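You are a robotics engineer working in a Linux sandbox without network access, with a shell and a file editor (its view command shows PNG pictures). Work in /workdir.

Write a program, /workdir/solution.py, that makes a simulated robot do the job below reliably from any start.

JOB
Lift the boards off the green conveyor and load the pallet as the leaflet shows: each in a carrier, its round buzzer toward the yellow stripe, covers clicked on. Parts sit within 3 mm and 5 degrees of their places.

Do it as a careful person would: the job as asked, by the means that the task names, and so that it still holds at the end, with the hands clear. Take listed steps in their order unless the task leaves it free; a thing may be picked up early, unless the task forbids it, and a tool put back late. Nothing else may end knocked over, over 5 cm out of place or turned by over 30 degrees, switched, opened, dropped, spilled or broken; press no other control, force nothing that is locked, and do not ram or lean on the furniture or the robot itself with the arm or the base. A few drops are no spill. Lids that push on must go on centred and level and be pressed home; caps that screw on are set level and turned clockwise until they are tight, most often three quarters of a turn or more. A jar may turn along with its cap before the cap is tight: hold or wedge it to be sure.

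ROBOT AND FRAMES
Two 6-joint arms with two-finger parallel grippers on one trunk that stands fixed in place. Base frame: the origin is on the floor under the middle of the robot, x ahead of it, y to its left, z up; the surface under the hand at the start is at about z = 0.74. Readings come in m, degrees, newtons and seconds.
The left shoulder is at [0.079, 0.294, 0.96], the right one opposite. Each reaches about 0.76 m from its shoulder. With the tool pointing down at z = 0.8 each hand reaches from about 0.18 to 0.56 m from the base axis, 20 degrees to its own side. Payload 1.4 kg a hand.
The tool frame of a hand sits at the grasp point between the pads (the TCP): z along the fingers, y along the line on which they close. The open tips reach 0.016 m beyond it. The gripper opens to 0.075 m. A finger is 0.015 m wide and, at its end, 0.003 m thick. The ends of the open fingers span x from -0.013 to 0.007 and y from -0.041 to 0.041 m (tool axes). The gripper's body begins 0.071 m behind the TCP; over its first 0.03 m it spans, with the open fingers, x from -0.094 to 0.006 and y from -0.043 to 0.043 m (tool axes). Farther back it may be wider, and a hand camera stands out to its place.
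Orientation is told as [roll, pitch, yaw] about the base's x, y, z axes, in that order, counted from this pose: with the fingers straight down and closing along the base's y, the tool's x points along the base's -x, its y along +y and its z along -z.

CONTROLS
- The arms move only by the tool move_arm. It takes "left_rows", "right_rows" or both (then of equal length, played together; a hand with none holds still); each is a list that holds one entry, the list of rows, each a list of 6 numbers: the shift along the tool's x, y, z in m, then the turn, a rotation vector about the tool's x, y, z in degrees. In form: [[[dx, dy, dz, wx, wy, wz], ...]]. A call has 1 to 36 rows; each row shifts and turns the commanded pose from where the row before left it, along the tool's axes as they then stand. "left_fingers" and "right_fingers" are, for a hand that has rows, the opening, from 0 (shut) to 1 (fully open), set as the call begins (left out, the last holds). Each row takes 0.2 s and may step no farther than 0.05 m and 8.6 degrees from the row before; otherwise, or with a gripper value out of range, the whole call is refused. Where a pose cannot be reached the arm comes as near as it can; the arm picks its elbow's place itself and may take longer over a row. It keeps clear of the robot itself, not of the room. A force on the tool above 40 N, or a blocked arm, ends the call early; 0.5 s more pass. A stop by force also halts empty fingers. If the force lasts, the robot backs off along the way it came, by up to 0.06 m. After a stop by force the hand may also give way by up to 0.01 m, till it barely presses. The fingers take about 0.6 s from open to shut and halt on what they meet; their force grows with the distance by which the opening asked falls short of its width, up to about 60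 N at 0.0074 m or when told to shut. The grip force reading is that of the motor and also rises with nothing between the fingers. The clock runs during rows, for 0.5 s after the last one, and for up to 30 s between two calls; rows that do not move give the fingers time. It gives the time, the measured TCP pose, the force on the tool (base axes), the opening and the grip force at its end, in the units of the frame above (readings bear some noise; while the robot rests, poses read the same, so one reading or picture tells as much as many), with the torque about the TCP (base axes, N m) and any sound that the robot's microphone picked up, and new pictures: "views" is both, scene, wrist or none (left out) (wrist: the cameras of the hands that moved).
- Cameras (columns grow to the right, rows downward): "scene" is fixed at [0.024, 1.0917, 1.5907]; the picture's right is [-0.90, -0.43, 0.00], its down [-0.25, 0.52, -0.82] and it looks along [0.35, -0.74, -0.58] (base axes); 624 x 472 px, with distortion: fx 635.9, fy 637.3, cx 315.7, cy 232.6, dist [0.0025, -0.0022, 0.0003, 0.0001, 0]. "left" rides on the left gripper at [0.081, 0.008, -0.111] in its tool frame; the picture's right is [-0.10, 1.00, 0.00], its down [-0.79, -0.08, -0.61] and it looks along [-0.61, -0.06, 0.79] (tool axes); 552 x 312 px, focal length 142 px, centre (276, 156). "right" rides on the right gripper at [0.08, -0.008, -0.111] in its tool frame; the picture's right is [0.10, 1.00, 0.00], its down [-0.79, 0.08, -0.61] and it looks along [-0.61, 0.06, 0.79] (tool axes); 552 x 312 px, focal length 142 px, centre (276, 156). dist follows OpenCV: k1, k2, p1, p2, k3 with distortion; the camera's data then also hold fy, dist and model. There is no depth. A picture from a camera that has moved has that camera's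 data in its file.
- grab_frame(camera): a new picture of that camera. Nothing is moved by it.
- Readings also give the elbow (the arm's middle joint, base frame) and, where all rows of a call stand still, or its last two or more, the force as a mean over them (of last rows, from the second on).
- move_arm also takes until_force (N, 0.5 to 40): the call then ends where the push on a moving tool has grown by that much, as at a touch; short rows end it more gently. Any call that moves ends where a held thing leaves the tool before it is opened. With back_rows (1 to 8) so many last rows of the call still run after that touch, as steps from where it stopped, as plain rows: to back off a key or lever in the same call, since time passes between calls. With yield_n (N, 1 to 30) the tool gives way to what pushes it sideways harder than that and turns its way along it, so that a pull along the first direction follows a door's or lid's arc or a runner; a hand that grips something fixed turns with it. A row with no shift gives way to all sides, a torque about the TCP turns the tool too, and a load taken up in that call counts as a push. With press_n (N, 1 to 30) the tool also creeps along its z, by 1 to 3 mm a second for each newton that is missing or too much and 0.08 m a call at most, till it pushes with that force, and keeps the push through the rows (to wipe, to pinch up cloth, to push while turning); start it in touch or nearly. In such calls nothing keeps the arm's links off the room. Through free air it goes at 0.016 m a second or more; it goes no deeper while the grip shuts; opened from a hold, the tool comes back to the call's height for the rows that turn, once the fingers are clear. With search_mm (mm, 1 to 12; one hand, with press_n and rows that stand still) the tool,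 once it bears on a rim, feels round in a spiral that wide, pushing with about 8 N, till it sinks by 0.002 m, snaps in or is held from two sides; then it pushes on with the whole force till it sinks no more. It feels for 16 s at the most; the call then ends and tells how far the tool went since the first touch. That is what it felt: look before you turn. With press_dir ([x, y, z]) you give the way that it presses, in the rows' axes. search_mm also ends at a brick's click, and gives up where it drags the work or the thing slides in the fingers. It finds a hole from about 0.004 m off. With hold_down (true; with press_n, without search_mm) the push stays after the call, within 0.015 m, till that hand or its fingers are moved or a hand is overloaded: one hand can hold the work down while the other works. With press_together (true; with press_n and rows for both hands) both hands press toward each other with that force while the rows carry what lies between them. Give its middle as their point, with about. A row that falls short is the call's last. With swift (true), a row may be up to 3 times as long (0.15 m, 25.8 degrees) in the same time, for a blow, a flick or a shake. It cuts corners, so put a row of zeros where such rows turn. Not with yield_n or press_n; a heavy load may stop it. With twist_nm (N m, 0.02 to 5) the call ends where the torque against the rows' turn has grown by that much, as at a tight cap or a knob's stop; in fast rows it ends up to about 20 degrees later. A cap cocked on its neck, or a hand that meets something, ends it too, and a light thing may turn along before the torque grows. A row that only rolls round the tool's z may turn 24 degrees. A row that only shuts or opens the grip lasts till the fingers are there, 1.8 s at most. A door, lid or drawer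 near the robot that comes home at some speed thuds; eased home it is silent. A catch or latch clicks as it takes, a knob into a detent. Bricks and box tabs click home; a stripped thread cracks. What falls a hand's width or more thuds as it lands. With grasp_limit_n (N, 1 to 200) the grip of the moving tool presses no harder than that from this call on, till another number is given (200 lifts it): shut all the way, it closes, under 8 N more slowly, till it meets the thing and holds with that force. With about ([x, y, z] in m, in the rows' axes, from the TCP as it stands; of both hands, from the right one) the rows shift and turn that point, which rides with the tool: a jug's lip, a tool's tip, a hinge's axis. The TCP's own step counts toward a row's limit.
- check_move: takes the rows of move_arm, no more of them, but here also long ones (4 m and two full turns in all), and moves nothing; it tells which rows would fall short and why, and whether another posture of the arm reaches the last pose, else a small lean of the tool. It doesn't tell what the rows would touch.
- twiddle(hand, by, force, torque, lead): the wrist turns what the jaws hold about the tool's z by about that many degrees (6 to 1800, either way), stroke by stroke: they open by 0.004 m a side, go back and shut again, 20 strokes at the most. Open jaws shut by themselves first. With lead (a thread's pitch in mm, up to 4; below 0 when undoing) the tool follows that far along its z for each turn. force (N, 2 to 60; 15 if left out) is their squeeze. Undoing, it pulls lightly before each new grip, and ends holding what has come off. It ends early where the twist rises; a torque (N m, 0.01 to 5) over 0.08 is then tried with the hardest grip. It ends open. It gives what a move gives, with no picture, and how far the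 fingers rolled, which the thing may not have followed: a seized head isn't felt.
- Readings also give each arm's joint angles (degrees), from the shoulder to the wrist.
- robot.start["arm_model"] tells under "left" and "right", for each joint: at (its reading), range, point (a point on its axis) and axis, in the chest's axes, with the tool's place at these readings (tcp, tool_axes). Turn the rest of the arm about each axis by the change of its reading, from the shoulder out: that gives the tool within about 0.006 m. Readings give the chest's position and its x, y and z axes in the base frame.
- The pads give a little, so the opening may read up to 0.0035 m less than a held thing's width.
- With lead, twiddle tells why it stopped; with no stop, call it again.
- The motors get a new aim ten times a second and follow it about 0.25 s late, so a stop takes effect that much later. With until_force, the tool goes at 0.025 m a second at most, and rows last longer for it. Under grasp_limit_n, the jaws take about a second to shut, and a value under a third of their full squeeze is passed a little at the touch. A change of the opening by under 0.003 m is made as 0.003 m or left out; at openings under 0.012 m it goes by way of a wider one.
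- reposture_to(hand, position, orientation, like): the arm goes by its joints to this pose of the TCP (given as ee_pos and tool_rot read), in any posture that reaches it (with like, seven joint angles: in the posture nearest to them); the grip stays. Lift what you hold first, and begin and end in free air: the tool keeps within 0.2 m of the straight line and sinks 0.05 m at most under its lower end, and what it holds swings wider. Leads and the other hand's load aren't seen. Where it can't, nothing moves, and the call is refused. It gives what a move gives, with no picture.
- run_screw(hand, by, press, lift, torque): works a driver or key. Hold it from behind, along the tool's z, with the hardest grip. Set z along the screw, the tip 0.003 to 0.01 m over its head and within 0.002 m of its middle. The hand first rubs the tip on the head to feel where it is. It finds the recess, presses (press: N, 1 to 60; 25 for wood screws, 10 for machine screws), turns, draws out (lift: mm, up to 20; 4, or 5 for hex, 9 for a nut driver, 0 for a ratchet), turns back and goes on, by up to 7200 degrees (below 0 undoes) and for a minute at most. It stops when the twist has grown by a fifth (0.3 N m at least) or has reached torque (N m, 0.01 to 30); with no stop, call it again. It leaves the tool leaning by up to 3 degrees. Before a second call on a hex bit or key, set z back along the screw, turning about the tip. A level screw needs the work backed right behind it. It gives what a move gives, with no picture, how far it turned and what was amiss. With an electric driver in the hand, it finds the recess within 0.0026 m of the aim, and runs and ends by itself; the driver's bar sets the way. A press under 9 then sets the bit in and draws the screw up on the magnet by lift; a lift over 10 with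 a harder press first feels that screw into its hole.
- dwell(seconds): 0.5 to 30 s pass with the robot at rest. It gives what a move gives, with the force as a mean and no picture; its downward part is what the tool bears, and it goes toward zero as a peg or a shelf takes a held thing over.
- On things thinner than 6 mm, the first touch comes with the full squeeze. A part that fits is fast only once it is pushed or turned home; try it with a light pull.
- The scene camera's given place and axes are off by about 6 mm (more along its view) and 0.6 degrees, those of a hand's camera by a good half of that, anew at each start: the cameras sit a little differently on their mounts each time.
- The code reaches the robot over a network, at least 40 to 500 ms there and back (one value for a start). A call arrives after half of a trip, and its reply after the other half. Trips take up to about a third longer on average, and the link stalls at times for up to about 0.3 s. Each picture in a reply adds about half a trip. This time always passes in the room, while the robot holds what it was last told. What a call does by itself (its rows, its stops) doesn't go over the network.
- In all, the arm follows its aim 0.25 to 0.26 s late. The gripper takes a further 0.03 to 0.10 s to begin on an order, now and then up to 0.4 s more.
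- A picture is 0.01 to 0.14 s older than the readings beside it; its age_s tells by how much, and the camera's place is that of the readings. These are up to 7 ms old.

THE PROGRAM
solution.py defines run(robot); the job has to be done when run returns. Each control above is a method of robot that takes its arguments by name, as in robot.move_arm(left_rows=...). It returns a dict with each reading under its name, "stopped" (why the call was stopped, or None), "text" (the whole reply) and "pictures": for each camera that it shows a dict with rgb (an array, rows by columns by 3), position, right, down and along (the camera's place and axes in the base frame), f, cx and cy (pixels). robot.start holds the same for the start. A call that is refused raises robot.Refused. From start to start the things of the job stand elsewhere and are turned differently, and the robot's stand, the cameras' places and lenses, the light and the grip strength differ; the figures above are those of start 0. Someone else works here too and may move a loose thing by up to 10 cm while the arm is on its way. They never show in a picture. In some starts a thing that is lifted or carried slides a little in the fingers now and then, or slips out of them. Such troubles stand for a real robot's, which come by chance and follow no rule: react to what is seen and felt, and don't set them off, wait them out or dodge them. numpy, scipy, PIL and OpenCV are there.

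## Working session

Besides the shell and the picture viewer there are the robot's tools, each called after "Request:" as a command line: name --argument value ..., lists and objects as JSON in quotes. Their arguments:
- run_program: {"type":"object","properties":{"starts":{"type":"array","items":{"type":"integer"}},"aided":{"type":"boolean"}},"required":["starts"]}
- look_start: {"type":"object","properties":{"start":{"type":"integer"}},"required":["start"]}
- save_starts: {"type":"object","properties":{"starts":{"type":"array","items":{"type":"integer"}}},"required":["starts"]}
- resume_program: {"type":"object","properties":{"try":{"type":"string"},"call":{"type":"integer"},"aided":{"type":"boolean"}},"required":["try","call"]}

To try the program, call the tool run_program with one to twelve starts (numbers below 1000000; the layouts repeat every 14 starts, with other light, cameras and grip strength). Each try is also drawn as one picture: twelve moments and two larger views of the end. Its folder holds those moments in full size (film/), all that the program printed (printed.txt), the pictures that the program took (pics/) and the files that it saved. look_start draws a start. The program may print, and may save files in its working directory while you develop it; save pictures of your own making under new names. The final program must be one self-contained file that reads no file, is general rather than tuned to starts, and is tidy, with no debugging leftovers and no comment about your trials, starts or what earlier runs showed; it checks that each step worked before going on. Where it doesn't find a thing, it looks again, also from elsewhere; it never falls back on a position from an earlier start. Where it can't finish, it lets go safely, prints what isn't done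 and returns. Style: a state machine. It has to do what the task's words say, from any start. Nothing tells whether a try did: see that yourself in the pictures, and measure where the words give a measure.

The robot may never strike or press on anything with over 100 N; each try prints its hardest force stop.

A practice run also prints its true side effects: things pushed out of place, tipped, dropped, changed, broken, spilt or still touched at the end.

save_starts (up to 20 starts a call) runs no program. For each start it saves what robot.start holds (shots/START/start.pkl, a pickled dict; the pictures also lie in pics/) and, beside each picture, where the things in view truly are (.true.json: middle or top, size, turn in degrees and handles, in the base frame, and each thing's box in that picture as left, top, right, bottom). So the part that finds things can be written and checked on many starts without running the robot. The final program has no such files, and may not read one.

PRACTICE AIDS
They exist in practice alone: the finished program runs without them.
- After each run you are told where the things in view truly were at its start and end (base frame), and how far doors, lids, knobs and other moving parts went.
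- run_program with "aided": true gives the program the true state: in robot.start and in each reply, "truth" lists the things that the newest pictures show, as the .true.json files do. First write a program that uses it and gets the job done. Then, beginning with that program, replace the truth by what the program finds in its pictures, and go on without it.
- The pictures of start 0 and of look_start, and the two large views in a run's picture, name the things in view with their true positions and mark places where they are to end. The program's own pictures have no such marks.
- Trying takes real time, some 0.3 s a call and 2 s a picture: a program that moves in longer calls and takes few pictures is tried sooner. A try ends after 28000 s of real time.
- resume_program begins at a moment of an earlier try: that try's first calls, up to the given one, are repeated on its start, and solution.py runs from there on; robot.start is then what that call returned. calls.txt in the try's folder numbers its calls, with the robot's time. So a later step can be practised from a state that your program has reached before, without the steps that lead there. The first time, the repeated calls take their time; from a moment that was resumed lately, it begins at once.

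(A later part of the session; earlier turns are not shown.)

```bash
cd /workdir/dev; wc -l src/*.py; cat src/a_geo.py src/b_shapes.py
```

```text
   89 src/a_geo.py
  140 src/b_shapes.py
  248 src/c_vision.py
  182 src/d_arm.py
   73 src/e_world.py
  320 src/f_job.py
 1052 total
"""Load the board pallet: three carriers, then green, blue and green boards, then three covers.

Every part is found in the hand cameras' pictures by fitting a small solid model to it. A held
part and its place are measured in the same picture, so the arms' own errors drop out.

A part's frame has its origin under its middle, z up, and x along its length, pointing away from
the pallet's yellow stripe. Models are written in mm, all else in m.
"""
from dataclasses import dataclass
from enum import Enum, auto

import cv2
import numpy as np
from scipy import sparse
from scipy.sparse.linalg import splu
from scipy.spatial import ConvexHull
from scipy.spatial.transform import Rotation

MM = 0.001
DEG = np.pi / 180
TABLE_Z = 0.74
BELT_Z = 0.798


# ---------------------------------------------------------------- poses

DOWN = np.diag([-1.0, 1.0, -1.0])


def pose(position=(0, 0, 0), axes=np.eye(3)):
    T = np.eye(4)
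    T[:3, :3], T[:3, 3] = axes, position
    return T


def euler(roll, pitch, yaw):
    return Rotation.from_euler("xyz", [roll, pitch, yaw], degrees=True).as_matrix()


def shift(x, y, z, yaw=0):
    """A pose from mm and degrees."""
    return pose(np.array([x, y, z]) * MM, euler(0, 0, yaw))


def inverse(T):
    return pose(-T[:3, :3].T @ T[:3, 3], T[:3, :3].T)


def apply(T, points):
    return np.asarray(points) @ T[:3, :3].T + T[:3, 3]


def moved(T, step):
    """T after a shift and a rotation vector in its own axes."""
    return T @ pose(step[:3], Rotation.from_rotvec(step[3:]).as_matrix())


def step_to(A, B):
    """The step that `moved` needs to get from A to B."""
    D = inverse(A) @ B
    return np.r_[D[:3, 3], Rotation.from_matrix(D[:3, :3]).as_rotvec()]


def offset(A, B):
    """Where B lies as seen from A, in mm and degrees."""
    return step_to(A, B) / units(1, 1, 1, 1, 1, 1)


def units(*mm_and_degrees):
    return np.array(mm_and_degrees) * [MM, MM, MM, DEG, DEG, DEG]


def yaw_of(T):
    return np.arctan2(T[1, 0], T[0, 0]) / DEG


def levelled(T, z):
    return pose((T[0, 3], T[1, 3], z), euler(0, 0, yaw_of(T)))


def distance(A, B):
    return np.linalg.norm(A[:2, 3] - B[:2, 3])


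def tool_at(x, y, z, tilt, yaw=0):
    """A tool pose whose fingers point down and, by `tilt` degrees, away from the robot."""
    return pose((x, y, z), euler(0, -tilt, yaw) @ DOWN)


# ---------------------------------------------------------------- models

# Colours of top faces, of flanks that face the part's middle, and of flanks that face outward.
PAINT = {
    "table": [(102, 116, 118)] * 3,
    "belt": [(41, 52, 38)] * 3,
    "finger": [(42, 40, 38)] * 3,
    "plate": [(62, 60, 57), (40, 40, 38), (40, 40, 38)],
    "yellow": [(200, 160, 40)] * 3,
    "guide": [(172, 161, 138), (105, 95, 78), (105, 95, 78)],
    "metal": [(144, 137, 121), (100, 95, 82), (83, 87, 82)],
    "orange": [(190, 100, 40), (125, 64, 26), (125, 64, 26)],
    "clear": [(72, 88, 106)] * 3,
    "green": [(56, 88, 56)] * 3,
    "blue": [(58, 84, 118)] * 3,
    "plug": [(120, 105, 85), (88, 78, 62), (88, 78, 62)],
    "black": [(40, 38, 34), (20, 20, 20), (20, 20, 20)],
    "white": [(165, 160, 145)] * 3,
}


class Shape:
    """Convex solids, and those of their edges that a picture shows."""

    def __init__(self):
        self.solids = []
        self.edges = np.zeros((0, 2, 3))

    def line(self, points):
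        points = np.array(points, float) * MM
        self.edges = np.r_[self.edges, np.stack([points[:-1], points[1:]], 1)]

    def solid(self, corners, paint):
        corners = np.array(corners, float) * MM
        planes = ConvexHull(corners).equations
        planes = planes[np.unique(planes.round(5), axis=0, return_index=True)[1]]
        outward = planes[:, :2] @ corners.mean(0)[:2] > 0.02
        kinds = np.where(np.abs(planes[:, 2]) > 0.5, 0, 1 + outward)
        self.solids.append((planes, corners, np.array(PAINT[paint], np.float32)[kinds], paint == "clear"))

    def prism(self, low, high, paint, edges="all"):
        self.solid(low + high, paint)
        if edges:
            self.line(high + high[:1])
        if edges == "all":
            self.line(low + low[:1])
            for pair in zip(low, high):
                self.line(pair)

    def box(self, x, y, z, paint, edges="all"):
        corners = (x[0], y[0]), (x[1], y[0]), (x[1], y[1]), (x[0], y[1])
        self.prism(*[[(*c, h) for c in corners] for h in z], paint, edges)

    def rod(self, x, y, z, radius, paint, sides=10):
        angles = np.arange(sides) * 2 * np.pi / sides
        self.prism(*[[(x + radius * np.cos(a), y + radius * np.sin(a), h) for a in angles] for h in z], paint, "top")


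def joined(items, traced):
    """One shape from several (shape, pose) items, with the edges of the `traced` shapes."""
    whole = Shape()
    for shape, T in items:
        whole.solids += [(planes @ inverse(T), apply(T, corners), *looks) for planes, corners, *looks in shape.solids]
        if shape in traced:
            whole.edges = np.r_[whole.edges, apply(T, shape.edges)]
    return whole


CORNERS = ((-1, -1), (-1, 1), (1, -1), (1, 1))
SLOT_X, SLOT_PITCH = 4.25, 104.55


def pallet_shape():
    shape = Shape()
    shape.box((-67.8, 67.5), (-160, 160), (3.6, 13), "plate")
    shape.box((-66.3, -56.8), (-156.2, 156.2), (12, 13.45), "yellow", "top")
    profile = [(0, 13), (0, 19), (1.95, 22.15), (5.25, 22.15), (5.25, 13)]
    for y0 in (-SLOT_PITCH, 0, SLOT_PITCH):
        for a, b in CORNERS:
            shape.prism(*[[(SLOT_X + a * x, y0 + b * (34.95 + u), z) for u, z in profile] for x in (34, 56.35)], "guide")
            shape.prism(*[[(SLOT_X + a * (51.1 + u), y0 + b * y, z) for u, z in profile] for y in (17.9, 35.15)], "guide")
    return shape


def carrier_shape():
    shape = Shape()
    x, inner, outer, floor, top = 50, 32.55, 34.05, 2.25, 25.9
    shape.box((-x, x), (-inner, inner), (0, floor), "metal", None)
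    for b in (-1, 1):
        shape.box((-x, x), (b * inner, b * outer), (0, top), "metal", "top")
        shape.box((b * 48.65, b * 50.35), (-6.55, 6.55), (floor, 24.8), "metal")
        shape.line([(-x, b * outer, top), (-x, b * outer, 0), (x, b * outer, 0), (x, b * outer, top)])
        shape.line([(b * x, -inner, top), (b * x, -inner, floor), (b * x, inner, floor), (b * x, inner, top)])
        shape.line([(b * x, -inner, 0), (b * x, inner, 0)])
    for a, b in CORNERS:
        shape.rod(a * 42.3, b * 27.45, (floor, 22.55), 4.35, "metal")
    return shape


def board_shape(colour):
    shape = Shape()
    face = 3.1
    shape.box((-47, 47), (-30.95, 30.95), (1.9, face), colour)
    for a, b in CORNERS:
        shape.rod(a * 43.9, b * 27.75, (2, 3.2), 2.95, "white", 8)
        shape.rod(a * 43.9, b * 27.75, (2, 3.3), 1.6, "black", 5)
    shape.rod(-37.15, -12.2, (face, 12.9), 6.55, "black")
    for x, y, top in (((-33.3, 38.4), (-28.35, -21.65), 11.75), ((-36.1, 38), (20.2, 27.2), 12.4),
                      ((-43.1, -37.15), (-0.95, 6.85), 12.75), ((37.7, 44.05), (-5.7, 15), 12.1)):
        shape.box(x, y, (face, top), "plug")
    shape.box((-9, 3), (-6.9, 5.1), (face, 5), "black", None)
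    shape.box((-8, 1.9), (-5.6, 4.05), (4, 5.05), "white", "top")
    for x, y, a, b in ((10.85, -8.95, 2.3, 2.3), (13.4, 5.05, 2.3, 2.3), (22.3, -5.5, 4.8, 2)):
        shape.box((x - a, x + a), (y - b, y + b), (face, 4.5), "black", "top")
    return shape


def cover_shape():
    shape = Shape()
    shape.box((-53, 53), (-36.8, 36.8), (0, 20.6), "clear")
    shape.box((-26.95, 26.95), (-6.65, 6.65), (21.7, 35.7), "orange")
    return shape


def hand_shape(opening):
    """The gripper in the tool's frame, with the outlines of its fingers as edges."""
    shape = Shape()
    shape.box((-94, 8), (-70, 70), (-125, -64), "finger", None)
    pad = [(-42, 0.4, -40), (-18.2, 0.4, 1.4), (-5.1, 0.4, 15.8), (6.1, 0.4, 15.8)]
    back = [(6.1, 2.85, 15.8), (6.65, 7.5, -12), (6.7, 23.2, -49.9)]
    root = [(6.7, 0.4, -66), (6.7, 27, -66), (-57, 0.4, -66), (6.65, 0.4, -12)]
    for side in (-1, 1):
        def placed(points):
            return [(x, side * (opening / MM / 2 + y), z) for x, y, z in points]
        shape.line(placed(pad + back))
        shape.solid(placed(pad + back[:2] + root[3:]), "finger")
        shape.solid(placed(pad[:1] + back[1:] + root), "finger")
    return shape
```

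```bash
cd /workdir/dev; cat src/c_vision.py src/d_arm.py
```

```text
# ---------------------------------------------------------------- pictures

LUMA_CHROMA = np.array([[0.508, 0.998, 0.194], [-0.169, -0.331, 0.5], [0.5, -0.419, -0.081]], np.float32)
BLUR = 0.75
VEILED = 10000
WIDE, NARROW = (8, 6, 4, 3, 2, 2, 1.5, 1.5), (3, 2, 1.5, 1.5)


class View:
    """A picture, the camera's pose, and the gripper as it stands in that picture."""

    def __init__(self, picture, gains, camera, hand):
        self.rgb = (np.asarray(picture["rgb"])[..., :3] * gains).astype(np.float32)
        self.focal = picture["f"]
        self.centre = np.array([picture["cx"], picture["cy"]]) - 0.5
        self.size = np.array(self.rgb.shape[1::-1])
        self.camera = camera
        self.hand = hand

    def project(self, points):
        return points[..., :2] / np.maximum(points[..., 2:], MM) * self.focal + self.centre

    def inside(self, pixels):
        return ((pixels > 4) & (pixels < self.size - 5)).all(-1)

    def colours(self, pixels, blur=0):
        image = cv2.GaussianBlur(self.rgb, (0, 0), blur) if blur > 0.3 else self.rgb
        return cv2.remap(image, pixels.astype(np.float32), None, cv2.INTER_CUBIC, borderMode=cv2.BORDER_REPLICATE)


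def cast(view, items, pixels, ground="table"):
    """Render (shape, pose in the camera) items at the pixels.

    Gives 1 / depth, a number for the faces that each ray meets (0: none, from VEILED on: through
    clear plastic), and the colour.
    """
    rays = ((pixels.reshape(-1, 2) - view.centre) / view.focal).T.astype(np.float32)
    count = rays.shape[1]
    near, face = np.zeros(count, np.float32), np.zeros(count, np.int64)
    palette, veils, first = [np.array(PAINT[ground][:1], np.float32)], [], 1
    for shape, T in items:
        for planes, corners, colours, clear in shape.solids:
            corners = apply(T, corners)
            if corners[:, 2].min() > 2 * MM:
                flat = corners[:, :2] / corners[:, 2:]
                low, high = flat.min(0), flat.max(0)
                k = np.flatnonzero((rays[0] >= low[0]) & (rays[0] <= high[0]) & (rays[1] >= low[1]) & (rays[1] <= high[1]))
            else:
                k = np.arange(count)
            normals = planes[:, :3] @ T[:3, :3].T
            gaps = planes[:, 3] - normals @ T[:3, 3]
            front = np.flatnonzero(gaps > 0)
            if not len(k) or not len(front):
                continue
            slopes = (-normals / gaps[:, None]).astype(np.float32)
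            nearness = slopes[:, :2] @ rays[:, k] + slopes[:, 2:]
            entry = nearness[front].min(0)
            hit = entry > np.maximum(nearness[gaps <= 0].max(0), near[k])
            met = first + front[nearness[front][:, hit].argmin(0)]
            if clear:
                veils.append((k[hit], entry[hit], met))
            else:
                near[k[hit]], face[k[hit]] = entry[hit], met
            palette.append(colours)
            first += len(colours)
    colour = np.concatenate(palette)[face]
    for k, entry, met in veils:
        before = entry > near[k]
        face[k[before]] += met[before] * VEILED
        colour[k[before]] += 0.5 * (np.array(PAINT["clear"][0]) - colour[k[before]])
    grid = pixels.shape[:-1]
    return near.reshape(grid), face.reshape(grid), colour.reshape(*grid, 3)


def edge_points(view, items, target, most):
    """Visible points on the edges of the target item, their normals in the picture, and their stretch of edge."""
    shape, T = target
    ends = apply(T, shape.edges)
    spans = view.project(ends[:, 1]) - view.project(ends[:, 0])
    lengths = np.linalg.norm(spans, axis=1)
    counts = np.where((ends[..., 2] > 0.01).all(1), np.minimum(lengths / 1.5 + 0.3, 300), 0).astype(int)
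    edge = np.repeat(np.arange(len(counts)), counts)
    index = np.arange(len(edge)) - np.repeat(np.cumsum(counts) - counts, counts)
    points = shape.edges[edge, 0] + (shape.edges[edge, 1] - shape.edges[edge, 0]) * ((index + 0.5) / counts[edge])[:, None]
    seen = apply(T, points)
    k = np.flatnonzero(view.inside(view.project(seen)))
    if len(k):
        near, face, _ = cast(view, items, view.project(seen[k]))
        k = k[(near * (seen[k, 2] - 0.4 * MM) < 1) & ((face < VEILED) | shape.solids[0][3])]
    if len(k) > most:
        k = k[np.linspace(0, len(k) - 1, most).astype(int)]
    along = spans[edge[k]] / lengths[edge[k], None]
    return points[k], np.c_[-along[:, 1], along[:, 0]], edge[k] * 40 + index[k] // 10


def learn_colours(face, stretch, nominal, kernel, observed, trust):
    """The colours of the faces that best explain the observed profiles; the ground may vary along an edge."""
    keys = np.where(face > 0, face, -1 - stretch[:, None])
    _, first, label = np.unique(keys, return_index=True, return_inverse=True)
    label = label.ravel()
    mixing = sparse.kron(sparse.identity(len(face)), kernel * (kernel > 0.004), format="csr") \
        @ sparse.csr_matrix((np.ones(len(label)), (np.arange(len(label)), label)))
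    observed = observed.reshape(-1, 3)
    prior = nominal.reshape(-1, 3)[first]
    prior = prior * observed.mean(0) / (mixing @ prior).mean(0)
    system = splu((mixing.T @ mixing + trust * sparse.identity(len(first))).tocsc())
    return system.solve(mixing.T @ observed + trust * prior)[label].reshape(nominal.shape)


def edge_offsets(view, items, pixels, normals, stretch, reach, ground):
    """Slide the rendered colour profile across each edge point by up to `reach` pixels.

    Gives the best offset, its weight, and the weight that a perfect match would have.
    """
    pitch = 0.25 if reach <= 2 else 0.5
    soften = max(0, reach / 5 - 0.3)
    sigma = np.hypot(BLUR, soften)
    half, pad, slide = (int(round(x / pitch)) for x in (2 * sigma + 0.5, 2 * sigma, reach))

    def across(n):
        return pixels[:, None] + ((np.arange(-n, n) + 0.5) * pitch)[:, None] * normals[:, None]

    _, face, colour = cast(view, items, across(half + pad), ground)
    seen = view.colours(across(half + slide), soften)
    kernel = np.exp(-0.5 * ((np.arange(2 * half)[:, None] + pad - np.arange(2 * (half + pad))) * pitch / sigma) ** 2)
    kernel /= kernel.sum(1, keepdims=True)
    if reach <= 3:
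        every = int(0.5 / pitch)
        colour = learn_colours(face, stretch, colour, kernel[::every], seen[:, slide:slide + 2 * half:every],
                               0.3 if reach <= 2 else 3)
    space = LUMA_CHROMA * np.array([[1], [1], [1]] if reach <= 2 else [[1], [2], [2]], np.float32)
    colour, seen = colour @ space.T, seen @ space.T
    window = np.sqrt(np.hanning(2 * half + 2)[1:-1]).astype(np.float32)
    window /= window.sum()
    profile = kernel @ colour
    profile -= (window @ profile)[:, None]
    windows = np.lib.stride_tricks.sliding_window_view(seen, 2 * half, axis=1)
    cross = np.einsum("nsci,nic->ns", windows, (profile * window[:, None]).astype(np.float32))
    spread = np.maximum((windows ** 2 @ window - (windows @ window) ** 2).sum(2), 0)
    energy = (profile ** 2).sum(2) @ window + 1e-6
    gain = np.clip(cross / energy[:, None], *((0.75, 1.3) if reach <= 3 else (0.5, 1.6)))
    match = 2 * gain * cross / (spread + gain ** 2 * energy[:, None] + 12)
    offsets = np.arange(1 - slide, slide) * pitch
    before, peak, after = match[:, :-2], match[:, 1:-1], match[:, 2:]
    score = np.where((peak >= before) & (peak > after), peak - 0.25 * (offsets / reach) ** 2, -1)
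    best = np.arange(len(pixels)), score.argmax(1)
    before, peak, after = before[best], peak[best], after[best]
    found = offsets[best[1]] + 0.5 * pitch * (before - after) / np.minimum(before - 2 * peak + after, -1e-6)
    jump = ((colour[:, half + pad] - colour[:, half + pad - 1]) ** 2).sum(1)
    possible = jump / (jump + 625) * energy / (energy + 40)
    weight = possible * np.where(score[best] > 0, np.clip((peak - 0.4) / 0.5, 0, 1) ** 2, 0)
    return np.where(weight > 0, found, 0), weight, possible


def fit(view, shape, T, sigmas, others=(), reaches=WIDE, ground="table"):
    """Refine a shape's pose in the camera.

    Gives the pose, and the share of the expected edges that the picture shows there.
    """
    prior, stiffness = T, 1 / np.square(sigmas)
    for reach in reaches:
        items = [(shape, T), *others]
        points, normals, stretch = edge_points(view, items, items[0], 1000 if reach <= 2 else 500)
        if len(points) < 20:
            return T, 0.0
        pixels = view.project(apply(T, points))
        offsets, weight, possible = edge_offsets(view, items, pixels, normals, stretch, reach, ground)
        aim = (pixels * normals).sum(1) + offsets
        for scale in (0.7, 0.5, 0.3, 0.3):
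            seen = apply(T, points)
            miss = aim - (view.project(seen) * normals).sum(1)
            slope = normals * view.focal / seen[:, 2:]
            slope = np.c_[slope, -(slope * seen[:, :2]).sum(1) / seen[:, 2]] @ T[:3, :3]
            J = np.c_[slope, np.cross(points, slope)]
            w = weight / (1 + (miss / (scale * reach)) ** 2) ** 2
            T = moved(T, np.linalg.solve(J.T @ (J * w[:, None]) + np.diag(stiffness),
                                         J.T @ (w * miss) + step_to(T, prior) * stiffness))
    return T, float((weight * (np.abs(miss) < 0.5)).sum() / (possible.sum() + 5))


def tones(rgb):
    """Colour features that shade and glare change little."""
    r, g, b = np.moveaxis(np.log(np.maximum(rgb, 0) + 8), -1, 0)
    return np.stack([np.arcsinh(4 * (r - b + 0.14)), np.arcsinh(4 * (2 * g - r - b)) * 0.7, 0.33 * (r + g + b)], -1).astype(np.float32)


def search(view, shape, centre, span, yaws, ground, most):
    """Likely level poses of a shape within `span` of the pose `centre`, best first.

    The picture is turned into a map and compared with the shape as rendered at each yaw.
    """
    cell, eye = 2.5 * MM, inverse(view.camera)
    corners = np.concatenate([solid[1] for solid in shape.solids])
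    size = np.abs(corners).max(0)
    half = int(np.hypot(size[0], size[1]) / cell) + 5

    def grid(n):
        x, y = np.mgrid[-n:n + 1, -n:n + 1] * cell
        return np.stack([x, y, np.full_like(x, 0.6 * size[2])], -1)

    def slide(image, template):
        return cv2.matchTemplate(image, template, cv2.TM_CCORR)

    pixels = view.project(apply(eye, grid(half + int(span / cell)) + centre[:3, 3]))
    valid = (view.inside(pixels) & (cast(view, [view.hand], pixels)[1] == 0)).astype(np.float32)
    chart = tones(view.colours(pixels)) * valid[..., None]
    patch = view.project(apply(eye, grid(half) + centre[:3, 3]))
    scores = []
    for yaw in yaws:
        turn = euler(0, 0, yaw)
        mask = (np.abs(grid(half) @ turn)[..., :2] < size[:2] + 9 * MM).all(-1).astype(np.float32)
        model = cv2.GaussianBlur(cast(view, [(shape, eye @ pose(centre[:3, 3], turn))], patch, ground)[2], (0, 0), 1)
        model = tones(model) * mask[..., None]
        count = slide(valid, mask) + 1e-3
        chart_sum = np.stack([slide(chart[..., i], mask) for i in range(3)])
        model_sum = np.stack([slide(valid, model[..., i]) for i in range(3)])
        shared = (chart_sum * model_sum).sum(0) / count
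        total = slide((chart ** 2).sum(2), mask) + slide(valid, (model ** 2).sum(2)) - 2 * shared
        missing = (1.05 - count / mask.sum()) * model[mask > 0].var(0).sum() * mask.sum()
        scores.append(2 * (slide(chart, model) - shared) / (total + missing))
    scores = np.array(scores)
    found = []
    while len(found) < most and scores.max() > 0.2:
        k, i, j = np.unravel_index(scores.argmax(), scores.shape)
        place = centre[:3, 3] + np.array([i - scores.shape[1] // 2, j - scores.shape[2] // 2, 0]) * cell
        found.append((pose(place, euler(0, 0, yaws[k])), float(scores.max())))
        scores[:, max(i - 22, 0):i + 23, max(j - 22, 0):j + 23] = 0
    return found


def likeness(view, target, others=(), ground="table"):
    """How well the colours on and closely around a fitted item agree with its model (1: fully)."""
    outline = view.project(apply(target[1], np.concatenate([solid[1] for solid in target[0].solids])))
    low, high = np.maximum(outline.min(0) - 6, 0), np.minimum(outline.max(0) + 6, view.size - 1)
    if (high - low < 12).any():
        return 0.0
    pixels = np.stack(np.meshgrid(np.arange(low[0], high[0]), np.arange(low[1], high[1])), -1)
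    own = cast(view, [target], pixels)[1] > 0
    mask = (cv2.dilate(own.astype(np.uint8), np.ones((7, 7))) > 0) & (cast(view, [view.hand], pixels)[1] == 0)
    if (own & mask).sum() < 50:
        return 0.0
    model = tones(cv2.GaussianBlur(cast(view, [target, *others], pixels, ground)[2], (0, 0), 1.4))[mask]
    seen = tones(view.colours(pixels, 1.2))[mask]
    bias = ((seen - model).mean(0) ** 2) @ [1, 1, 0.3]
    model, seen = model - model.mean(0), seen - seen.mean(0)
    return float(2 * (model * seen).sum(1).mean() / (model.var(0).sum() + seen.var(0).sum() + bias))


# ---------------------------------------------------------------- arms

JOINTS = [0, 1, 3, 4, 5, 6]
STIFFNESS = np.array([80, 80, 80, 10, 10, 10])
FULL_OPENING = 0.075


class Arm:
    """One arm with its camera. Poses given to and by it are true ones, as far as it has learnt its errors."""

    def __init__(self, robot, side):
        self.robot, self.side = robot, side
        self.sign = 1 if side == "left" else -1
        model, chest = robot.start["arm_model"][side], np.array(robot.start["chest position"])
        self.zero = np.array(model["at"])[JOINTS]
        self.limits = np.array(model["range"])[JOINTS].T + [[2, 2, 20, 2, 2, 2], [-2] * 6]
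        self.pivots = np.array(model["point"])[JOINTS] + chest
        self.axes = np.array(model["axis"])[JOINTS]
        self.axes /= np.linalg.norm(self.axes, axis=1)[:, None]
        self.zero_pose = pose(model["tcp"] + chest, Rotation.from_matrix(np.transpose(model["tool_axes"])).as_matrix())
        # What the motors' readings lack of the true joint angles, and how unsure that is. The wrist's
        # errors turn the tool, but leave it in its place when it points down in front of the shoulder.
        self.errors = np.zeros(6)
        self.doubt = np.diag(np.square([0.3, 0.4, 0.4, 2.5, 2.5, 3]))
        self.offsets = np.zeros((3, 6))
        ahead = self.solve(tool_at(0.4, self.pivots[0, 1], 0.8, 0), self.zero)[0]
        self.offsets[:, 3:] = -self.forward(ahead)[1][:3, 3:]
        # Friction holds each joint until its aim lies `slack` to either side of `bias`.
        self.slack = np.array([0.27, 1.45, 0.75, 0.65, 0.65, 0.6])
        self.bias = np.array([0, 0, -0.45, 0.05, 0, 0])
        self.read(robot.start)
        self.aim = self.reading
        self.mount = inverse(self.reading) @ self.told_camera(robot.start["pictures"][side])
        self.told_mount = self.mount
        self.gains = np.ones(3)

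    # Kinematics

    def forward(self, angles, errors=np.zeros(6)):
        """The tool's pose, and its shift and turn per degree of each joint."""
        turns = Rotation.from_rotvec(self.axes * ((angles + errors - self.zero) * DEG)[:, None]).as_matrix()
        T, axes, pivots = pose(self.offsets @ errors), np.zeros((6, 3)), np.zeros((6, 3))
        for i, (turn, pivot) in enumerate(zip(turns, self.pivots)):
            axes[i], pivots[i] = T[:3, :3] @ self.axes[i], apply(T, pivot)
            T = T @ pose(pivot - turn @ pivot, turn)
        T = T @ self.zero_pose
        return T, np.c_[np.cross(axes, T[:3, 3] - pivots), axes].T * DEG

    def solve(self, goal, angles, errors=np.zeros(6)):
        """The joint angles that come nearest to a pose, and how far they miss it."""
        weights = np.array([1, 1, 1, 0.3, 0.3, 0.3])
        for _ in range(40):
            T, J = self.forward(angles, errors)
            miss = np.r_[goal[:3, 3] - T[:3, 3], Rotation.from_matrix(goal[:3, :3] @ T[:3, :3].T).as_rotvec()] * weights
            if np.linalg.norm(miss) < 1e-5:
                break
            J = J * weights[:, None]
            step = np.linalg.solve(J.T @ J + 1e-9 * np.eye(6), J.T @ miss)
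            angles = np.clip(angles + step * min(1, 15 / np.abs(step).max()), *self.limits)
        return angles, np.linalg.norm(miss)

    def elbow(self, goal):
        """How far the elbow is bent with the tool at this pose; 0 if it is out of reach."""
        angles, miss = self.solve(goal, self.zero, self.errors)
        return angles[2] if miss < 0.1 * MM else 0

    @property
    def tool(self):
        return self.forward(self.angles, self.errors)[0]

    # Moving

    def read(self, reply):
        side = self.side
        self.reading = pose(reply[side + "_ee_pos"], euler(*reply[side + "_tool_rot"]) @ DOWN)
        self.angles = self.solve(self.reading, np.array(reply[side + "_joint angles"])[JOINTS])[0]
        self.opening = reply[side + "_gripper_width"]
        self.force = np.array(reply[side + "_force"])
        self.stopped = reply["stopped"]
        self.heard = " ".join(text for text in reply["text"].splitlines() if text.startswith("heard"))

    def send(self, aims, opening=None, **options):
        """Command the tool through these poses, as they are read."""
        rows, start = [], self.aim
        for aim in aims:
            for goal in line(start, aim, 0.048, 8.4):
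                rows.append((step_to(start, goal) / [1, 1, 1, DEG, DEG, DEG]).tolist())
                start = goal
        if opening is not None:
            options[self.side + "_fingers"] = float(np.clip(opening / FULL_OPENING, 0, 1))
        for first in range(0, len(rows), 36):
            self.read(self.robot.move_arm(**{self.side + "_rows": [rows[first:first + 36]]}, **options))
            if self.stopped:
                break
        self.aim = self.reading if self.stopped else start

    def lead(self):
        """How far each joint's aim is ahead of its reading."""
        return self.solve(self.aim, self.angles)[0] - self.angles

    def go(self, *goals, pace=0.035, rest=1, opening=None, touching=False):
        """Move along straight lines, with each joint's aim kept ahead by its friction."""
        path, start = [self.angles], self.tool
        for goal in goals:
            steps = line(start, goal, pace, max(pace * 200, 1))
            if goal is goals[-1] and len(steps) > 1:
                steps[-1:] = [moved(steps[-2], step_to(steps[-2], goal) * share) for share in (0.55, 0.88, 1)]
            for step in steps:
                path.append(self.solve(step, path[-1], self.errors)[0])
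            start = goal
        way, aims = np.clip((self.lead() - self.bias) / self.slack, -1, 1), []
        for before, after in zip(path, path[1:]):
            way = np.clip(way + (after - before) / 0.12, -1, 1)
            aims.append(self.forward(after + self.bias + self.slack * way)[0])
        self.send(aims + aims[-1:] * rest, opening)
        if not self.stopped and not touching:
            drawn = way * np.sign(path[-1] - path[-2]) > 0.99
            short = np.clip(path[-1] - self.angles, -0.6, 0.6) * drawn
            self.bias = self.bias + 0.35 * short
            self.slack = np.maximum(self.slack + 0.2 * short * way, 0.1)

    def fingers(self, opening, rows=3, **options):
        self.send([self.aim] * rows, opening, **options)

    def press(self, point, force):
        """Push straight down through a point with so many newtons, by aiming the soft joints beyond their places."""
        tool, J = self.forward(self.angles, self.errors)
        push = np.array([0, 0, -force])
        torques = J.T @ np.r_[push, np.cross(point - tool[:3, 3], push)] / DEG
        wanted = torques / STIFFNESS / DEG + self.bias + self.slack * np.clip(torques, -1, 1)
        lead = self.lead()
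        shares = [*np.linspace(0.1, 1, 10), 1, 1]
        self.send([self.forward(self.angles + lead + (wanted - lead) * share)[0] for share in shares])

    # Seeing

    @staticmethod
    def told_camera(picture):
        axes = np.transpose([picture["right"], picture["down"], picture["along"]])
        return pose(picture["position"], Rotation.from_matrix(axes).as_matrix())

    def look(self):
        picture = self.robot.grab_frame(camera=self.side)["pictures"][self.side]
        self.angles = self.solve(self.told_camera(picture) @ inverse(self.told_mount), self.angles)[0]
        return View(picture, self.gains, self.tool @ self.mount, (hand_shape(self.opening), inverse(self.mount)))

    def placed(self, angles, seen):
        """The base pose of what was seen at these joint angles, and its change with the joints' errors."""
        tool, J = self.forward(angles, self.errors)
        T = tool @ self.mount @ seen
        J[:3] += np.cross(J[3:].T, T[:3, 3] - tool[:3, 3]).T + self.offsets
        return T, J

    def learn(self, seen, height, earlier, noise):
        """Refine the joints' errors from a level thing at a known height that may have been seen before."""
        def update(miss, J, sigmas):
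            spread = J @ self.doubt @ J.T + np.diag(np.square(sigmas))
            if miss @ np.linalg.solve(spread, miss) < 16:
                gain = self.doubt @ J.T @ np.linalg.inv(spread)
                self.errors = self.errors - gain @ miss
                self.doubt = self.doubt - gain @ J @ self.doubt

        self.doubt = self.doubt + 0.08 ** 2 * np.eye(6)
        T, J = self.placed(self.angles, seen)
        update(np.array([T[2, 3] - height, -T[1, 2], T[0, 2]]), J[2:5], noise[2:5])
        if earlier:
            (T, J), (T0, J0) = self.placed(self.angles, seen), self.placed(*earlier)
            update(np.r_[T[:2, 3] - T0[:2, 3], yaw_of(inverse(T0) @ T) * DEG], (J - J0)[[0, 1, 5]], noise[[0, 1, 5]])

    def unsure(self, seen):
        """Sigmas for the pose of a thing that is known to lie level at a known height."""
        J = self.placed(self.angles, seen)[1]
        return np.hypot(np.sqrt(np.diag(J @ self.doubt @ J.T)), units(15, 15, 1.5, 0.5, 0.5, 8))


def line(start, goal, longest, widest):
    """Evenly spaced poses from start (left out) to goal."""
    step = step_to(start, goal)
    count = int(max(1, np.ceil(np.linalg.norm(step[:3]) / longest), np.ceil(np.linalg.norm(step[3:]) / DEG / widest)))
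    return [moved(start, step * (i + 1) / count) for i in range(count)]
```

```bash
cd /workdir/dev; cat src/e_world.py src/f_job.py
```

```text
# ---------------------------------------------------------------- the parts

@dataclass(frozen=True)
class Kind:
    """How a kind of part is handled. Lengths are in mm."""
    name: str
    top: float          # its height
    tips: tuple         # x and z of the fingertips on it
    width: float        # its width between the fingers
    openings: tuple     # the fingers' opening to take it, and to let it go
    squeeze: float      # N
    carry: float        # the height of its foot over the table on its way
    seat: float         # the height of its foot in its slot
    rim: float          # how far over its seat it meets what it fits into
    play: float         # how far off it may be there


CARRIER = Kind("carrier", 26, (-15, 13), 67.6, (75, 75), 30, 70, 13, 8.5, 1.8)
BOARD = Kind("board", 11.5, (-5, 8), 52.8, (63, 59), 25, 110, 34.4, 4.6, 1.1)
COVER = Kind("cover", 35, (0, 25), 13, (36, 30), 200, 85, 33.3, 5.7, 1.0)
SHAPES = {"carrier": carrier_shape(), "cover": cover_shape(),
          "green board": board_shape("green"), "blue board": board_shape("blue")}
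PALLET = pallet_shape()
TIP = np.array([0.5, 0, 15.8]) * MM


class Part:
    """One step of the leaflet: a part and the slot (1 left, 0 middle, -1 right) that it goes to."""

    def __init__(self, kind, slot, name=None):
        self.kind, self.slot, self.name = kind, slot, name or kind.name
        self.shape = SHAPES[self.name]
        self.pose = None        # in the base frame, while it is loose
        self.place = None       # on the pallet, once it is loaded
        self.tries = 0

    def __str__(self):
        return f"{self.name} in the {('middle', 'left', 'right')[self.slot]} slot"


def grip(x, z, tilt):
    """The tool's pose in a part's frame with the middle of the fingertips' ends at (x, 0, z) mm."""
    axes = euler(0, -tilt, 0) @ DOWN
    return pose(np.array([x, 0, z]) * MM - axes @ TIP, axes)


def ground_under(T):
    return "belt" if T[2, 3] > BELT_Z - 5 * MM else "table"


def aside(miss):
    """How far off sideways the corners of a part are, in mm, at this offset."""
    return max(abs(miss[0]) + 0.6 * abs(miss[5]), abs(miss[1]) + 0.85 * abs(miss[5]))


def spot(arm, view, shape, centre, span, yaws, others=(), most=3):
    """Poses in the camera, with their quality, at which the picture shows a level shape near `centre`."""
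    eye, ground, others = inverse(view.camera), ground_under(centre), [view.hand, *others]
    found = []
    for start, score in search(view, shape, centre, span, yaws, ground, most):
        if distance(start, centre) > 0.03:
            closer = search(view, shape, start, 0.025, yaw_of(start) + np.array([-8, -4, 0, 4, 8]), ground, 1)
            start, score = closer[0] if closer else (start, 0)
        if score < 0.3:
            continue
        seen, share = fit(view, shape, eye @ start, arm.unsure(eye @ start), others, ground=ground)
        like = likeness(view, (shape, seen), others, ground)
        P('      spot', round(score, 2), round(share, 2), round(like, 2), offset(np.eye(4), view.camera @ seen)) #DBG
        if share > 0.35 and like > 0.5:
            found.append((seen, share + like))
    return found


# ---------------------------------------------------------------- the job

class State(Enum):
    CALIBRATE = auto()
    CHOOSE = auto()
    FIND = auto()
    APPROACH = auto()
    GRASP = auto()
    CARRY = auto()
    SEAT = auto()
    CLICK = auto()
    RELEASE = auto()
    CHECK = auto()
    FINISH = auto()
    DONE = auto()


TRAVEL_Z = 0.89
# Where each kind is looked for: the arm, its tool's pose, and the middle of what it sees.
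SURVEYS = {
    CARRIER: [("right", (0.37, -0.35, 1.0, 22), (450, -350, 740)), ("right", (0.5, -0.35, 0.97, 22), (560, -350, 740))],
    BOARD: [("left", (0.494, 0.38, 0.943, 20), (520, 380, 798))],
    COVER: [("left", (0.505, 0.02, 0.944, 30), (600, 0, 740))],
}


class Job:
    """The state machine: each state is a method that returns the next state."""

    def __init__(self, robot):
        self.arms = {side: Arm(robot, side) for side in ("left", "right")}
        self.arm = None
        self.parts = [Part(CARRIER, slot) for slot in (1, 0, -1)] \
            + [Part(BOARD, slot, f"{colour} board") for slot, colour in ((-1, "green"), (0, "blue"), (1, "green"))] \
            + [Part(COVER, slot) for slot in (0, 1, -1)]
        self.part = None
        self.pallet = shift(430, 0, 740)
        self.loaded = PALLET
        self.sightings = {}
        self.grip = None        # the planned pose of the tool on the part
        self.held = None        # the part's pose in the tool

    def run(self):
        state = State.CALIBRATE
        while state is not State.DONE:
            P(state.name, self.part) #DBG
            state = getattr(self, state.name.lower())()

    # Getting about

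    def use(self, side):
        """Make this the working arm, with the other one out of its way."""
        if self.arm and self.arm.side != side:
            self.park()
        self.arm = self.arms[side]
        return self.arm

    def travel(self, goal, opening=None):
        """Take the empty hand to a pose, over everything on the table."""
        def raised(T):
            return pose((*T[:2, 3], max(T[2, 3], TRAVEL_Z)), T[:3, :3])

        tool = self.arm.tool
        way = [raised(tool), raised(goal)] if distance(tool, goal) > 0.03 else []
        self.arm.go(*[T for T in way if T[2, 3] <= TRAVEL_Z], goal, rest=2, opening=opening)

    def park(self):
        self.travel(tool_at(0.3, self.arm.sign * 0.33, 0.95, 0))

    # Seeing

    def note(self, view, name, seen, height, noise):
        """Learn from a level thing that was seen; gives its pose in the base frame."""
        arm = self.arm
        arm.learn(seen, height, self.sightings.get((name, arm.side)), noise)
        self.sightings[name, arm.side] = arm.angles, seen
        view.camera = arm.tool @ arm.mount
        return view.camera @ seen

    def see_pallet(self, view, others=()):
        """Find the pallet with its load, where it was or else anywhere near; gives its pose in the camera."""
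        start = inverse(view.camera) @ self.pallet
        seen, share = fit(view, self.loaded, start, self.arm.unsure(start), [view.hand, *others])
        P('    pallet', round(share, 2), offset(start, seen)) #DBG
        if share < 0.7:
            yaws = yaw_of(self.pallet) + np.arange(-32, 33, 8)
            found = spot(self.arm, view, self.loaded, levelled(self.pallet, TABLE_Z), 0.15, yaws, others, 2)
            if not found:
                return None
            seen = max(found, key=lambda item: item[1])[0]
        self.pallet = self.note(view, "pallet", seen, TABLE_Z, units(1.5, 1.5, 1.5, 0.35, 0.35, 0.4))
        return seen

    def see_part(self, view, span):
        """Find the loose part again near where it was."""
        part = self.part
        height = BELT_Z if ground_under(part.pose) == "belt" else TABLE_Z
        yaws = yaw_of(part.pose) + np.arange(-4, 5) * (8 if span > 0.05 else 2)
        found = spot(self.arm, view, part.shape, levelled(part.pose, height), span, yaws, most=3 if span > 0.05 else 1)
        if not found:
            return False
        seen = min(found, key=lambda item: distance(view.camera @ item[0], part.pose))[0]
        part.pose = self.note(view, "part", seen, height, units(2, 2, 2, 0.8, 0.8, 0.8))
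        return True

    def see_held(self, view, others=()):
        """Measure how the part lies in the fingers."""
        arm, part = self.arm, self.part
        others = [view.hand, *others]
        seen, share = fit(view, part.shape, inverse(arm.mount) @ self.held, units(3, 1, 3, 1, 4, 1), others, WIDE[2:])
        self.held = arm.mount @ seen
        P('    held', round(share, 2), round(likeness(view, (part.shape, seen), others), 2), offset(inverse(self.grip), self.held)) #DBG
        return share > 0.35

    def seat_of(self, part):
        """A part's place on the pallet: in its slot, or on the carrier as that stands there."""
        carrier = next(other for other in self.parts if other.kind is CARRIER and other.slot == part.slot)
        slot = shift(SLOT_X, part.slot * SLOT_PITCH, 0) if part is carrier else carrier.place
        return levelled(slot, part.kind.seat * MM)

    def measure(self):
        """How far the held part is from its seat, in mm and degrees, from one picture of both."""
        view = self.arm.look()
        pallet = self.see_pallet(view, [(self.part.shape, inverse(self.arm.mount) @ self.held)])
        if pallet is None or not self.see_held(view, [(self.loaded, pallet)]):
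            return None
        miss = offset(self.pallet @ self.seat_of(self.part), self.arm.tool @ self.held)
        P('  miss', miss, self.arm.force) #DBG
        return miss

    def plan(self, arm):
        """The most upright grip with which an arm works easily at the part and at its seat, and its cost."""
        part = self.part
        ends = [part.pose, self.pallet @ self.seat_of(part)]
        steepest = 34 if any(other.kind is COVER and other.place is not None for other in self.parts) else 42
        best = np.inf, None
        for tilt in range(6, steepest + 1, 2):
            G = grip(*part.kind.tips, tilt)
            elbow = min(arm.elbow(shift(0, 0, lift) @ T @ G) for T in ends for lift in (0, 50))
            cost = tilt + 2 * max(44 - elbow, 0)
            if elbow > 24 and cost < best[0]:
                best = cost, G
            if elbow > 44:
                break
        return best

    # States

    def calibrate(self):
        """Find each camera's place from its own fingers, and each arm's errors from the pallet."""
        for side in ("right", "left"):
            self.arm = self.arms[side]
            self.park()
        for side in ("left", "right"):
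            arm = self.use(side)
            arm.go(tool_at(0.27, arm.sign * 0.32, 0.83, -15), opening=FULL_OPENING, rest=2)
            view = arm.look()
            arm.gains = np.array(PAINT["table"][0]) / np.median(view.rgb[70:125, 170:380], (0, 1))
            view.rgb *= arm.gains
            seen, share = fit(view, *view.hand, units(3.5, 3.5, 3.5, 0.3, 0.3, 0.3), reaches=(10, 8) + WIDE)
            P('  fingers', share) #DBG
            arm.mount = inverse(seen)
            for x, y, z, tilt, yaw in ((0.407, 0.02, 0.944, 15, 0), (0.42, 0.12, 0.88, 0, -20), (0.46, -0.03, 0.87, 25, 10)):
                arm.go(tool_at(x, arm.sign * y, z, tilt, arm.sign * yaw), rest=2)
                self.see_pallet(arm.look())
            P('  pallet', offset(np.eye(4), self.pallet), arm.errors, TRUTH('pallet', self.pallet)) #DBG
        return State.CHOOSE

    def choose(self):
        self.part = next((part for part in self.parts if part.place is None), None)
        return State.FIND if self.part else State.FINISH

    def find(self):
        part = self.part
        part.tries += 1
        if part.tries > 5:
            return State.FINISH
        for side, tool, centre in SURVEYS[part.kind]:
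            arm = self.use(side)
            self.travel(tool_at(*tool), part.kind.openings[0] * MM)
            view = arm.look()
            found = spot(arm, view, part.shape, shift(*centre), 0.22, np.arange(-40, 41, 10), most=4)
            poses = [view.camera @ seen for seen, _ in found]
            poses = [T for T in poses if (np.abs(offset(self.pallet, T)[:2]) > (80, 170)).any()]
            if poses:
                wanted = {CARRIER: shift(350, -200, 0), BOARD: shift(520, 600, 0), COVER: shift(600, part.slot * 150, 0)}
                part.pose = min(poses, key=lambda T: distance(T, wanted[part.kind]))
                self.sightings.pop(("part", side), None)
                return State.APPROACH
        return State.FIND

    def approach(self):
        """Bring the open fingers over the part, following it if it has been moved."""
        part, kind = self.part, self.part.kind
        for _ in range(3):
            plans = {side: self.plan(arm) for side, arm in self.arms.items()}
            side = min(plans, key=lambda side: plans[side][0])
            self.grip = plans[side][1]
            P('  plan', side, {s: p[0] for s, p in plans.items()}, offset(np.eye(4), part.pose), TRUTH(part.name.split()[0], part.pose)) #DBG
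            if self.grip is None:
                return State.FIND
            arm, before = self.use(side), part.pose
            self.travel(shift(0, 0, kind.top - kind.tips[1] + 40) @ part.pose @ self.grip, kind.openings[0] * MM)
            if not self.see_part(arm.look(), 0.12):
                return State.FIND
            if distance(before, part.pose) < 0.02:
                return State.GRASP
        return State.FIND

    def grasp(self):
        arm, part, kind = self.arm, self.part, self.part.kind
        for lift in (9, 5, 5):
            arm.go(shift(0, 0, kind.top - kind.tips[1] + lift) @ part.pose @ self.grip, pace=0.01)
            if not self.see_part(arm.look(), 0.02):
                return State.FIND
            miss = offset(part.pose @ self.grip, arm.tool)
            P('  above', offset(part.pose, arm.tool @ inverse(self.grip))) #DBG
            if abs(miss[1]) < 2:
                break
        for _ in range(3):
            arm.go(part.pose @ self.grip, pace=0.005)
            P('  down', offset(part.pose, arm.tool @ inverse(self.grip))) #DBG
            if offset(part.pose, arm.tool @ inverse(self.grip))[2] < 1.8:
                break
        arm.fingers(0, 6, grasp_limit_n=kind.squeeze)
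        P('  opening', arm.opening) #DBG
        self.held = inverse(arm.tool) @ part.pose
        if abs(arm.opening / MM - kind.width) < 2.5 and self.see_held(arm.look()):
            return State.CARRY
        arm.fingers(kind.openings[0] * MM)
        arm.go(shift(0, 0, 50) @ arm.tool, pace=0.012)
        return State.FIND

    def carry(self):
        arm, kind = self.arm, self.part.kind

        def high(T):
            return pose((*T[:2, 3], TABLE_Z + kind.carry * MM), T[:3, :3]) @ inverse(self.held)

        arm.go(high(arm.tool @ self.held), pace=0.015)
        for _ in range(3):
            if arm.stopped:
                return State.FIND
            arm.go(high(self.pallet @ self.seat_of(self.part)), rest=2)
            if arm.stopped:
                return State.FIND
            miss = self.measure()
            if miss is not None and aside(miss) < 12:
                return State.SEAT
        return State.FINISH

    def seat(self):
        """Lower the part in short steps, each aimed anew, and go below the rim only when it is lined up."""
        arm, kind = self.arm, self.part.kind
        height, waits = kind.rim + 12, 0
        for _ in range(24):
            goal = self.pallet @ self.seat_of(self.part) @ shift(0, 0, height)
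            arm.go(goal @ inverse(self.held), pace=0.008 if height > kind.rim + 8 else 0.002, touching=height < kind.rim)
            P('  to', round(height, 1), offset(goal, arm.tool @ self.held), arm.lead()) #DBG
            if arm.stopped:
                return State.FIND
            miss = self.measure()
            if miss is None or aside(miss) > 12:
                return State.CARRY
            if miss[2] < (2.8 if height < 0 else 1.2):
                return State.CLICK if kind is COVER else State.RELEASE
            if miss[2] > height + 3 and height < kind.rim - 2:
                height = kind.rim + 6
            elif miss[2] > kind.rim + 7:
                height = kind.rim + 4
            elif miss[2] > kind.rim and aside(miss) > kind.play and waits < 2:
                height, waits = max(miss[2] - 1.5, kind.rim + 1), waits + 1
            else:
                height, waits = max(miss[2] - (4 if kind is not CARRIER else 7), -2), 0
        return State.FINISH

    def click(self):
        arm = self.arm
        middle = (arm.tool @ self.held)[:3, 3]
        for force in (24, 32):
            arm.press(middle, force)
            P('  pressed', force, arm.force, arm.heard, arm.lead()) #DBG
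            if arm.heard:
                break
        arm.press(middle, 0)
        self.measure() #DBG
        return State.RELEASE

    def release(self):
        arm, part = self.arm, self.part
        arm.fingers(part.kind.openings[1] * MM)
        part.pose = arm.tool @ self.held
        arm.go(shift(0, 0, 55) @ arm.tool, pace=0.012, rest=2)
        return State.CHECK

    def check(self):
        arm, part = self.arm, self.part
        view = arm.look()
        seat = self.seat_of(part)
        pallet = self.see_pallet(view, [(part.shape, inverse(view.camera) @ self.pallet @ seat)])
        if pallet is None:
            return State.FINISH
        others = [view.hand, (self.loaded, pallet)]
        seen, share = fit(view, part.shape, pallet @ seat, units(3, 3, 3, 2, 2, 2), others, WIDE[2:])
        miss = offset(pallet @ seat, seen)
        P('  CHECK', part, miss, round(share, 2), round(likeness(view, (part.shape, seen), others), 2), TRUTH(part.name.split()[0], self.pallet @ seat), TRUTH('pallet', self.pallet)) #DBG
        part.place = inverse(pallet) @ seen
        self.loaded = joined([(PALLET, np.eye(4))] + [(p.shape, p.place) for p in self.parts if p.place is not None])
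        return State.CHOOSE

    def finish(self):
        self.park()
        for part in self.parts:
            if part.place is None:
                print(f"Not done: the {part}.")
        return State.DONE


def run(robot):
    Job(robot).run()
```

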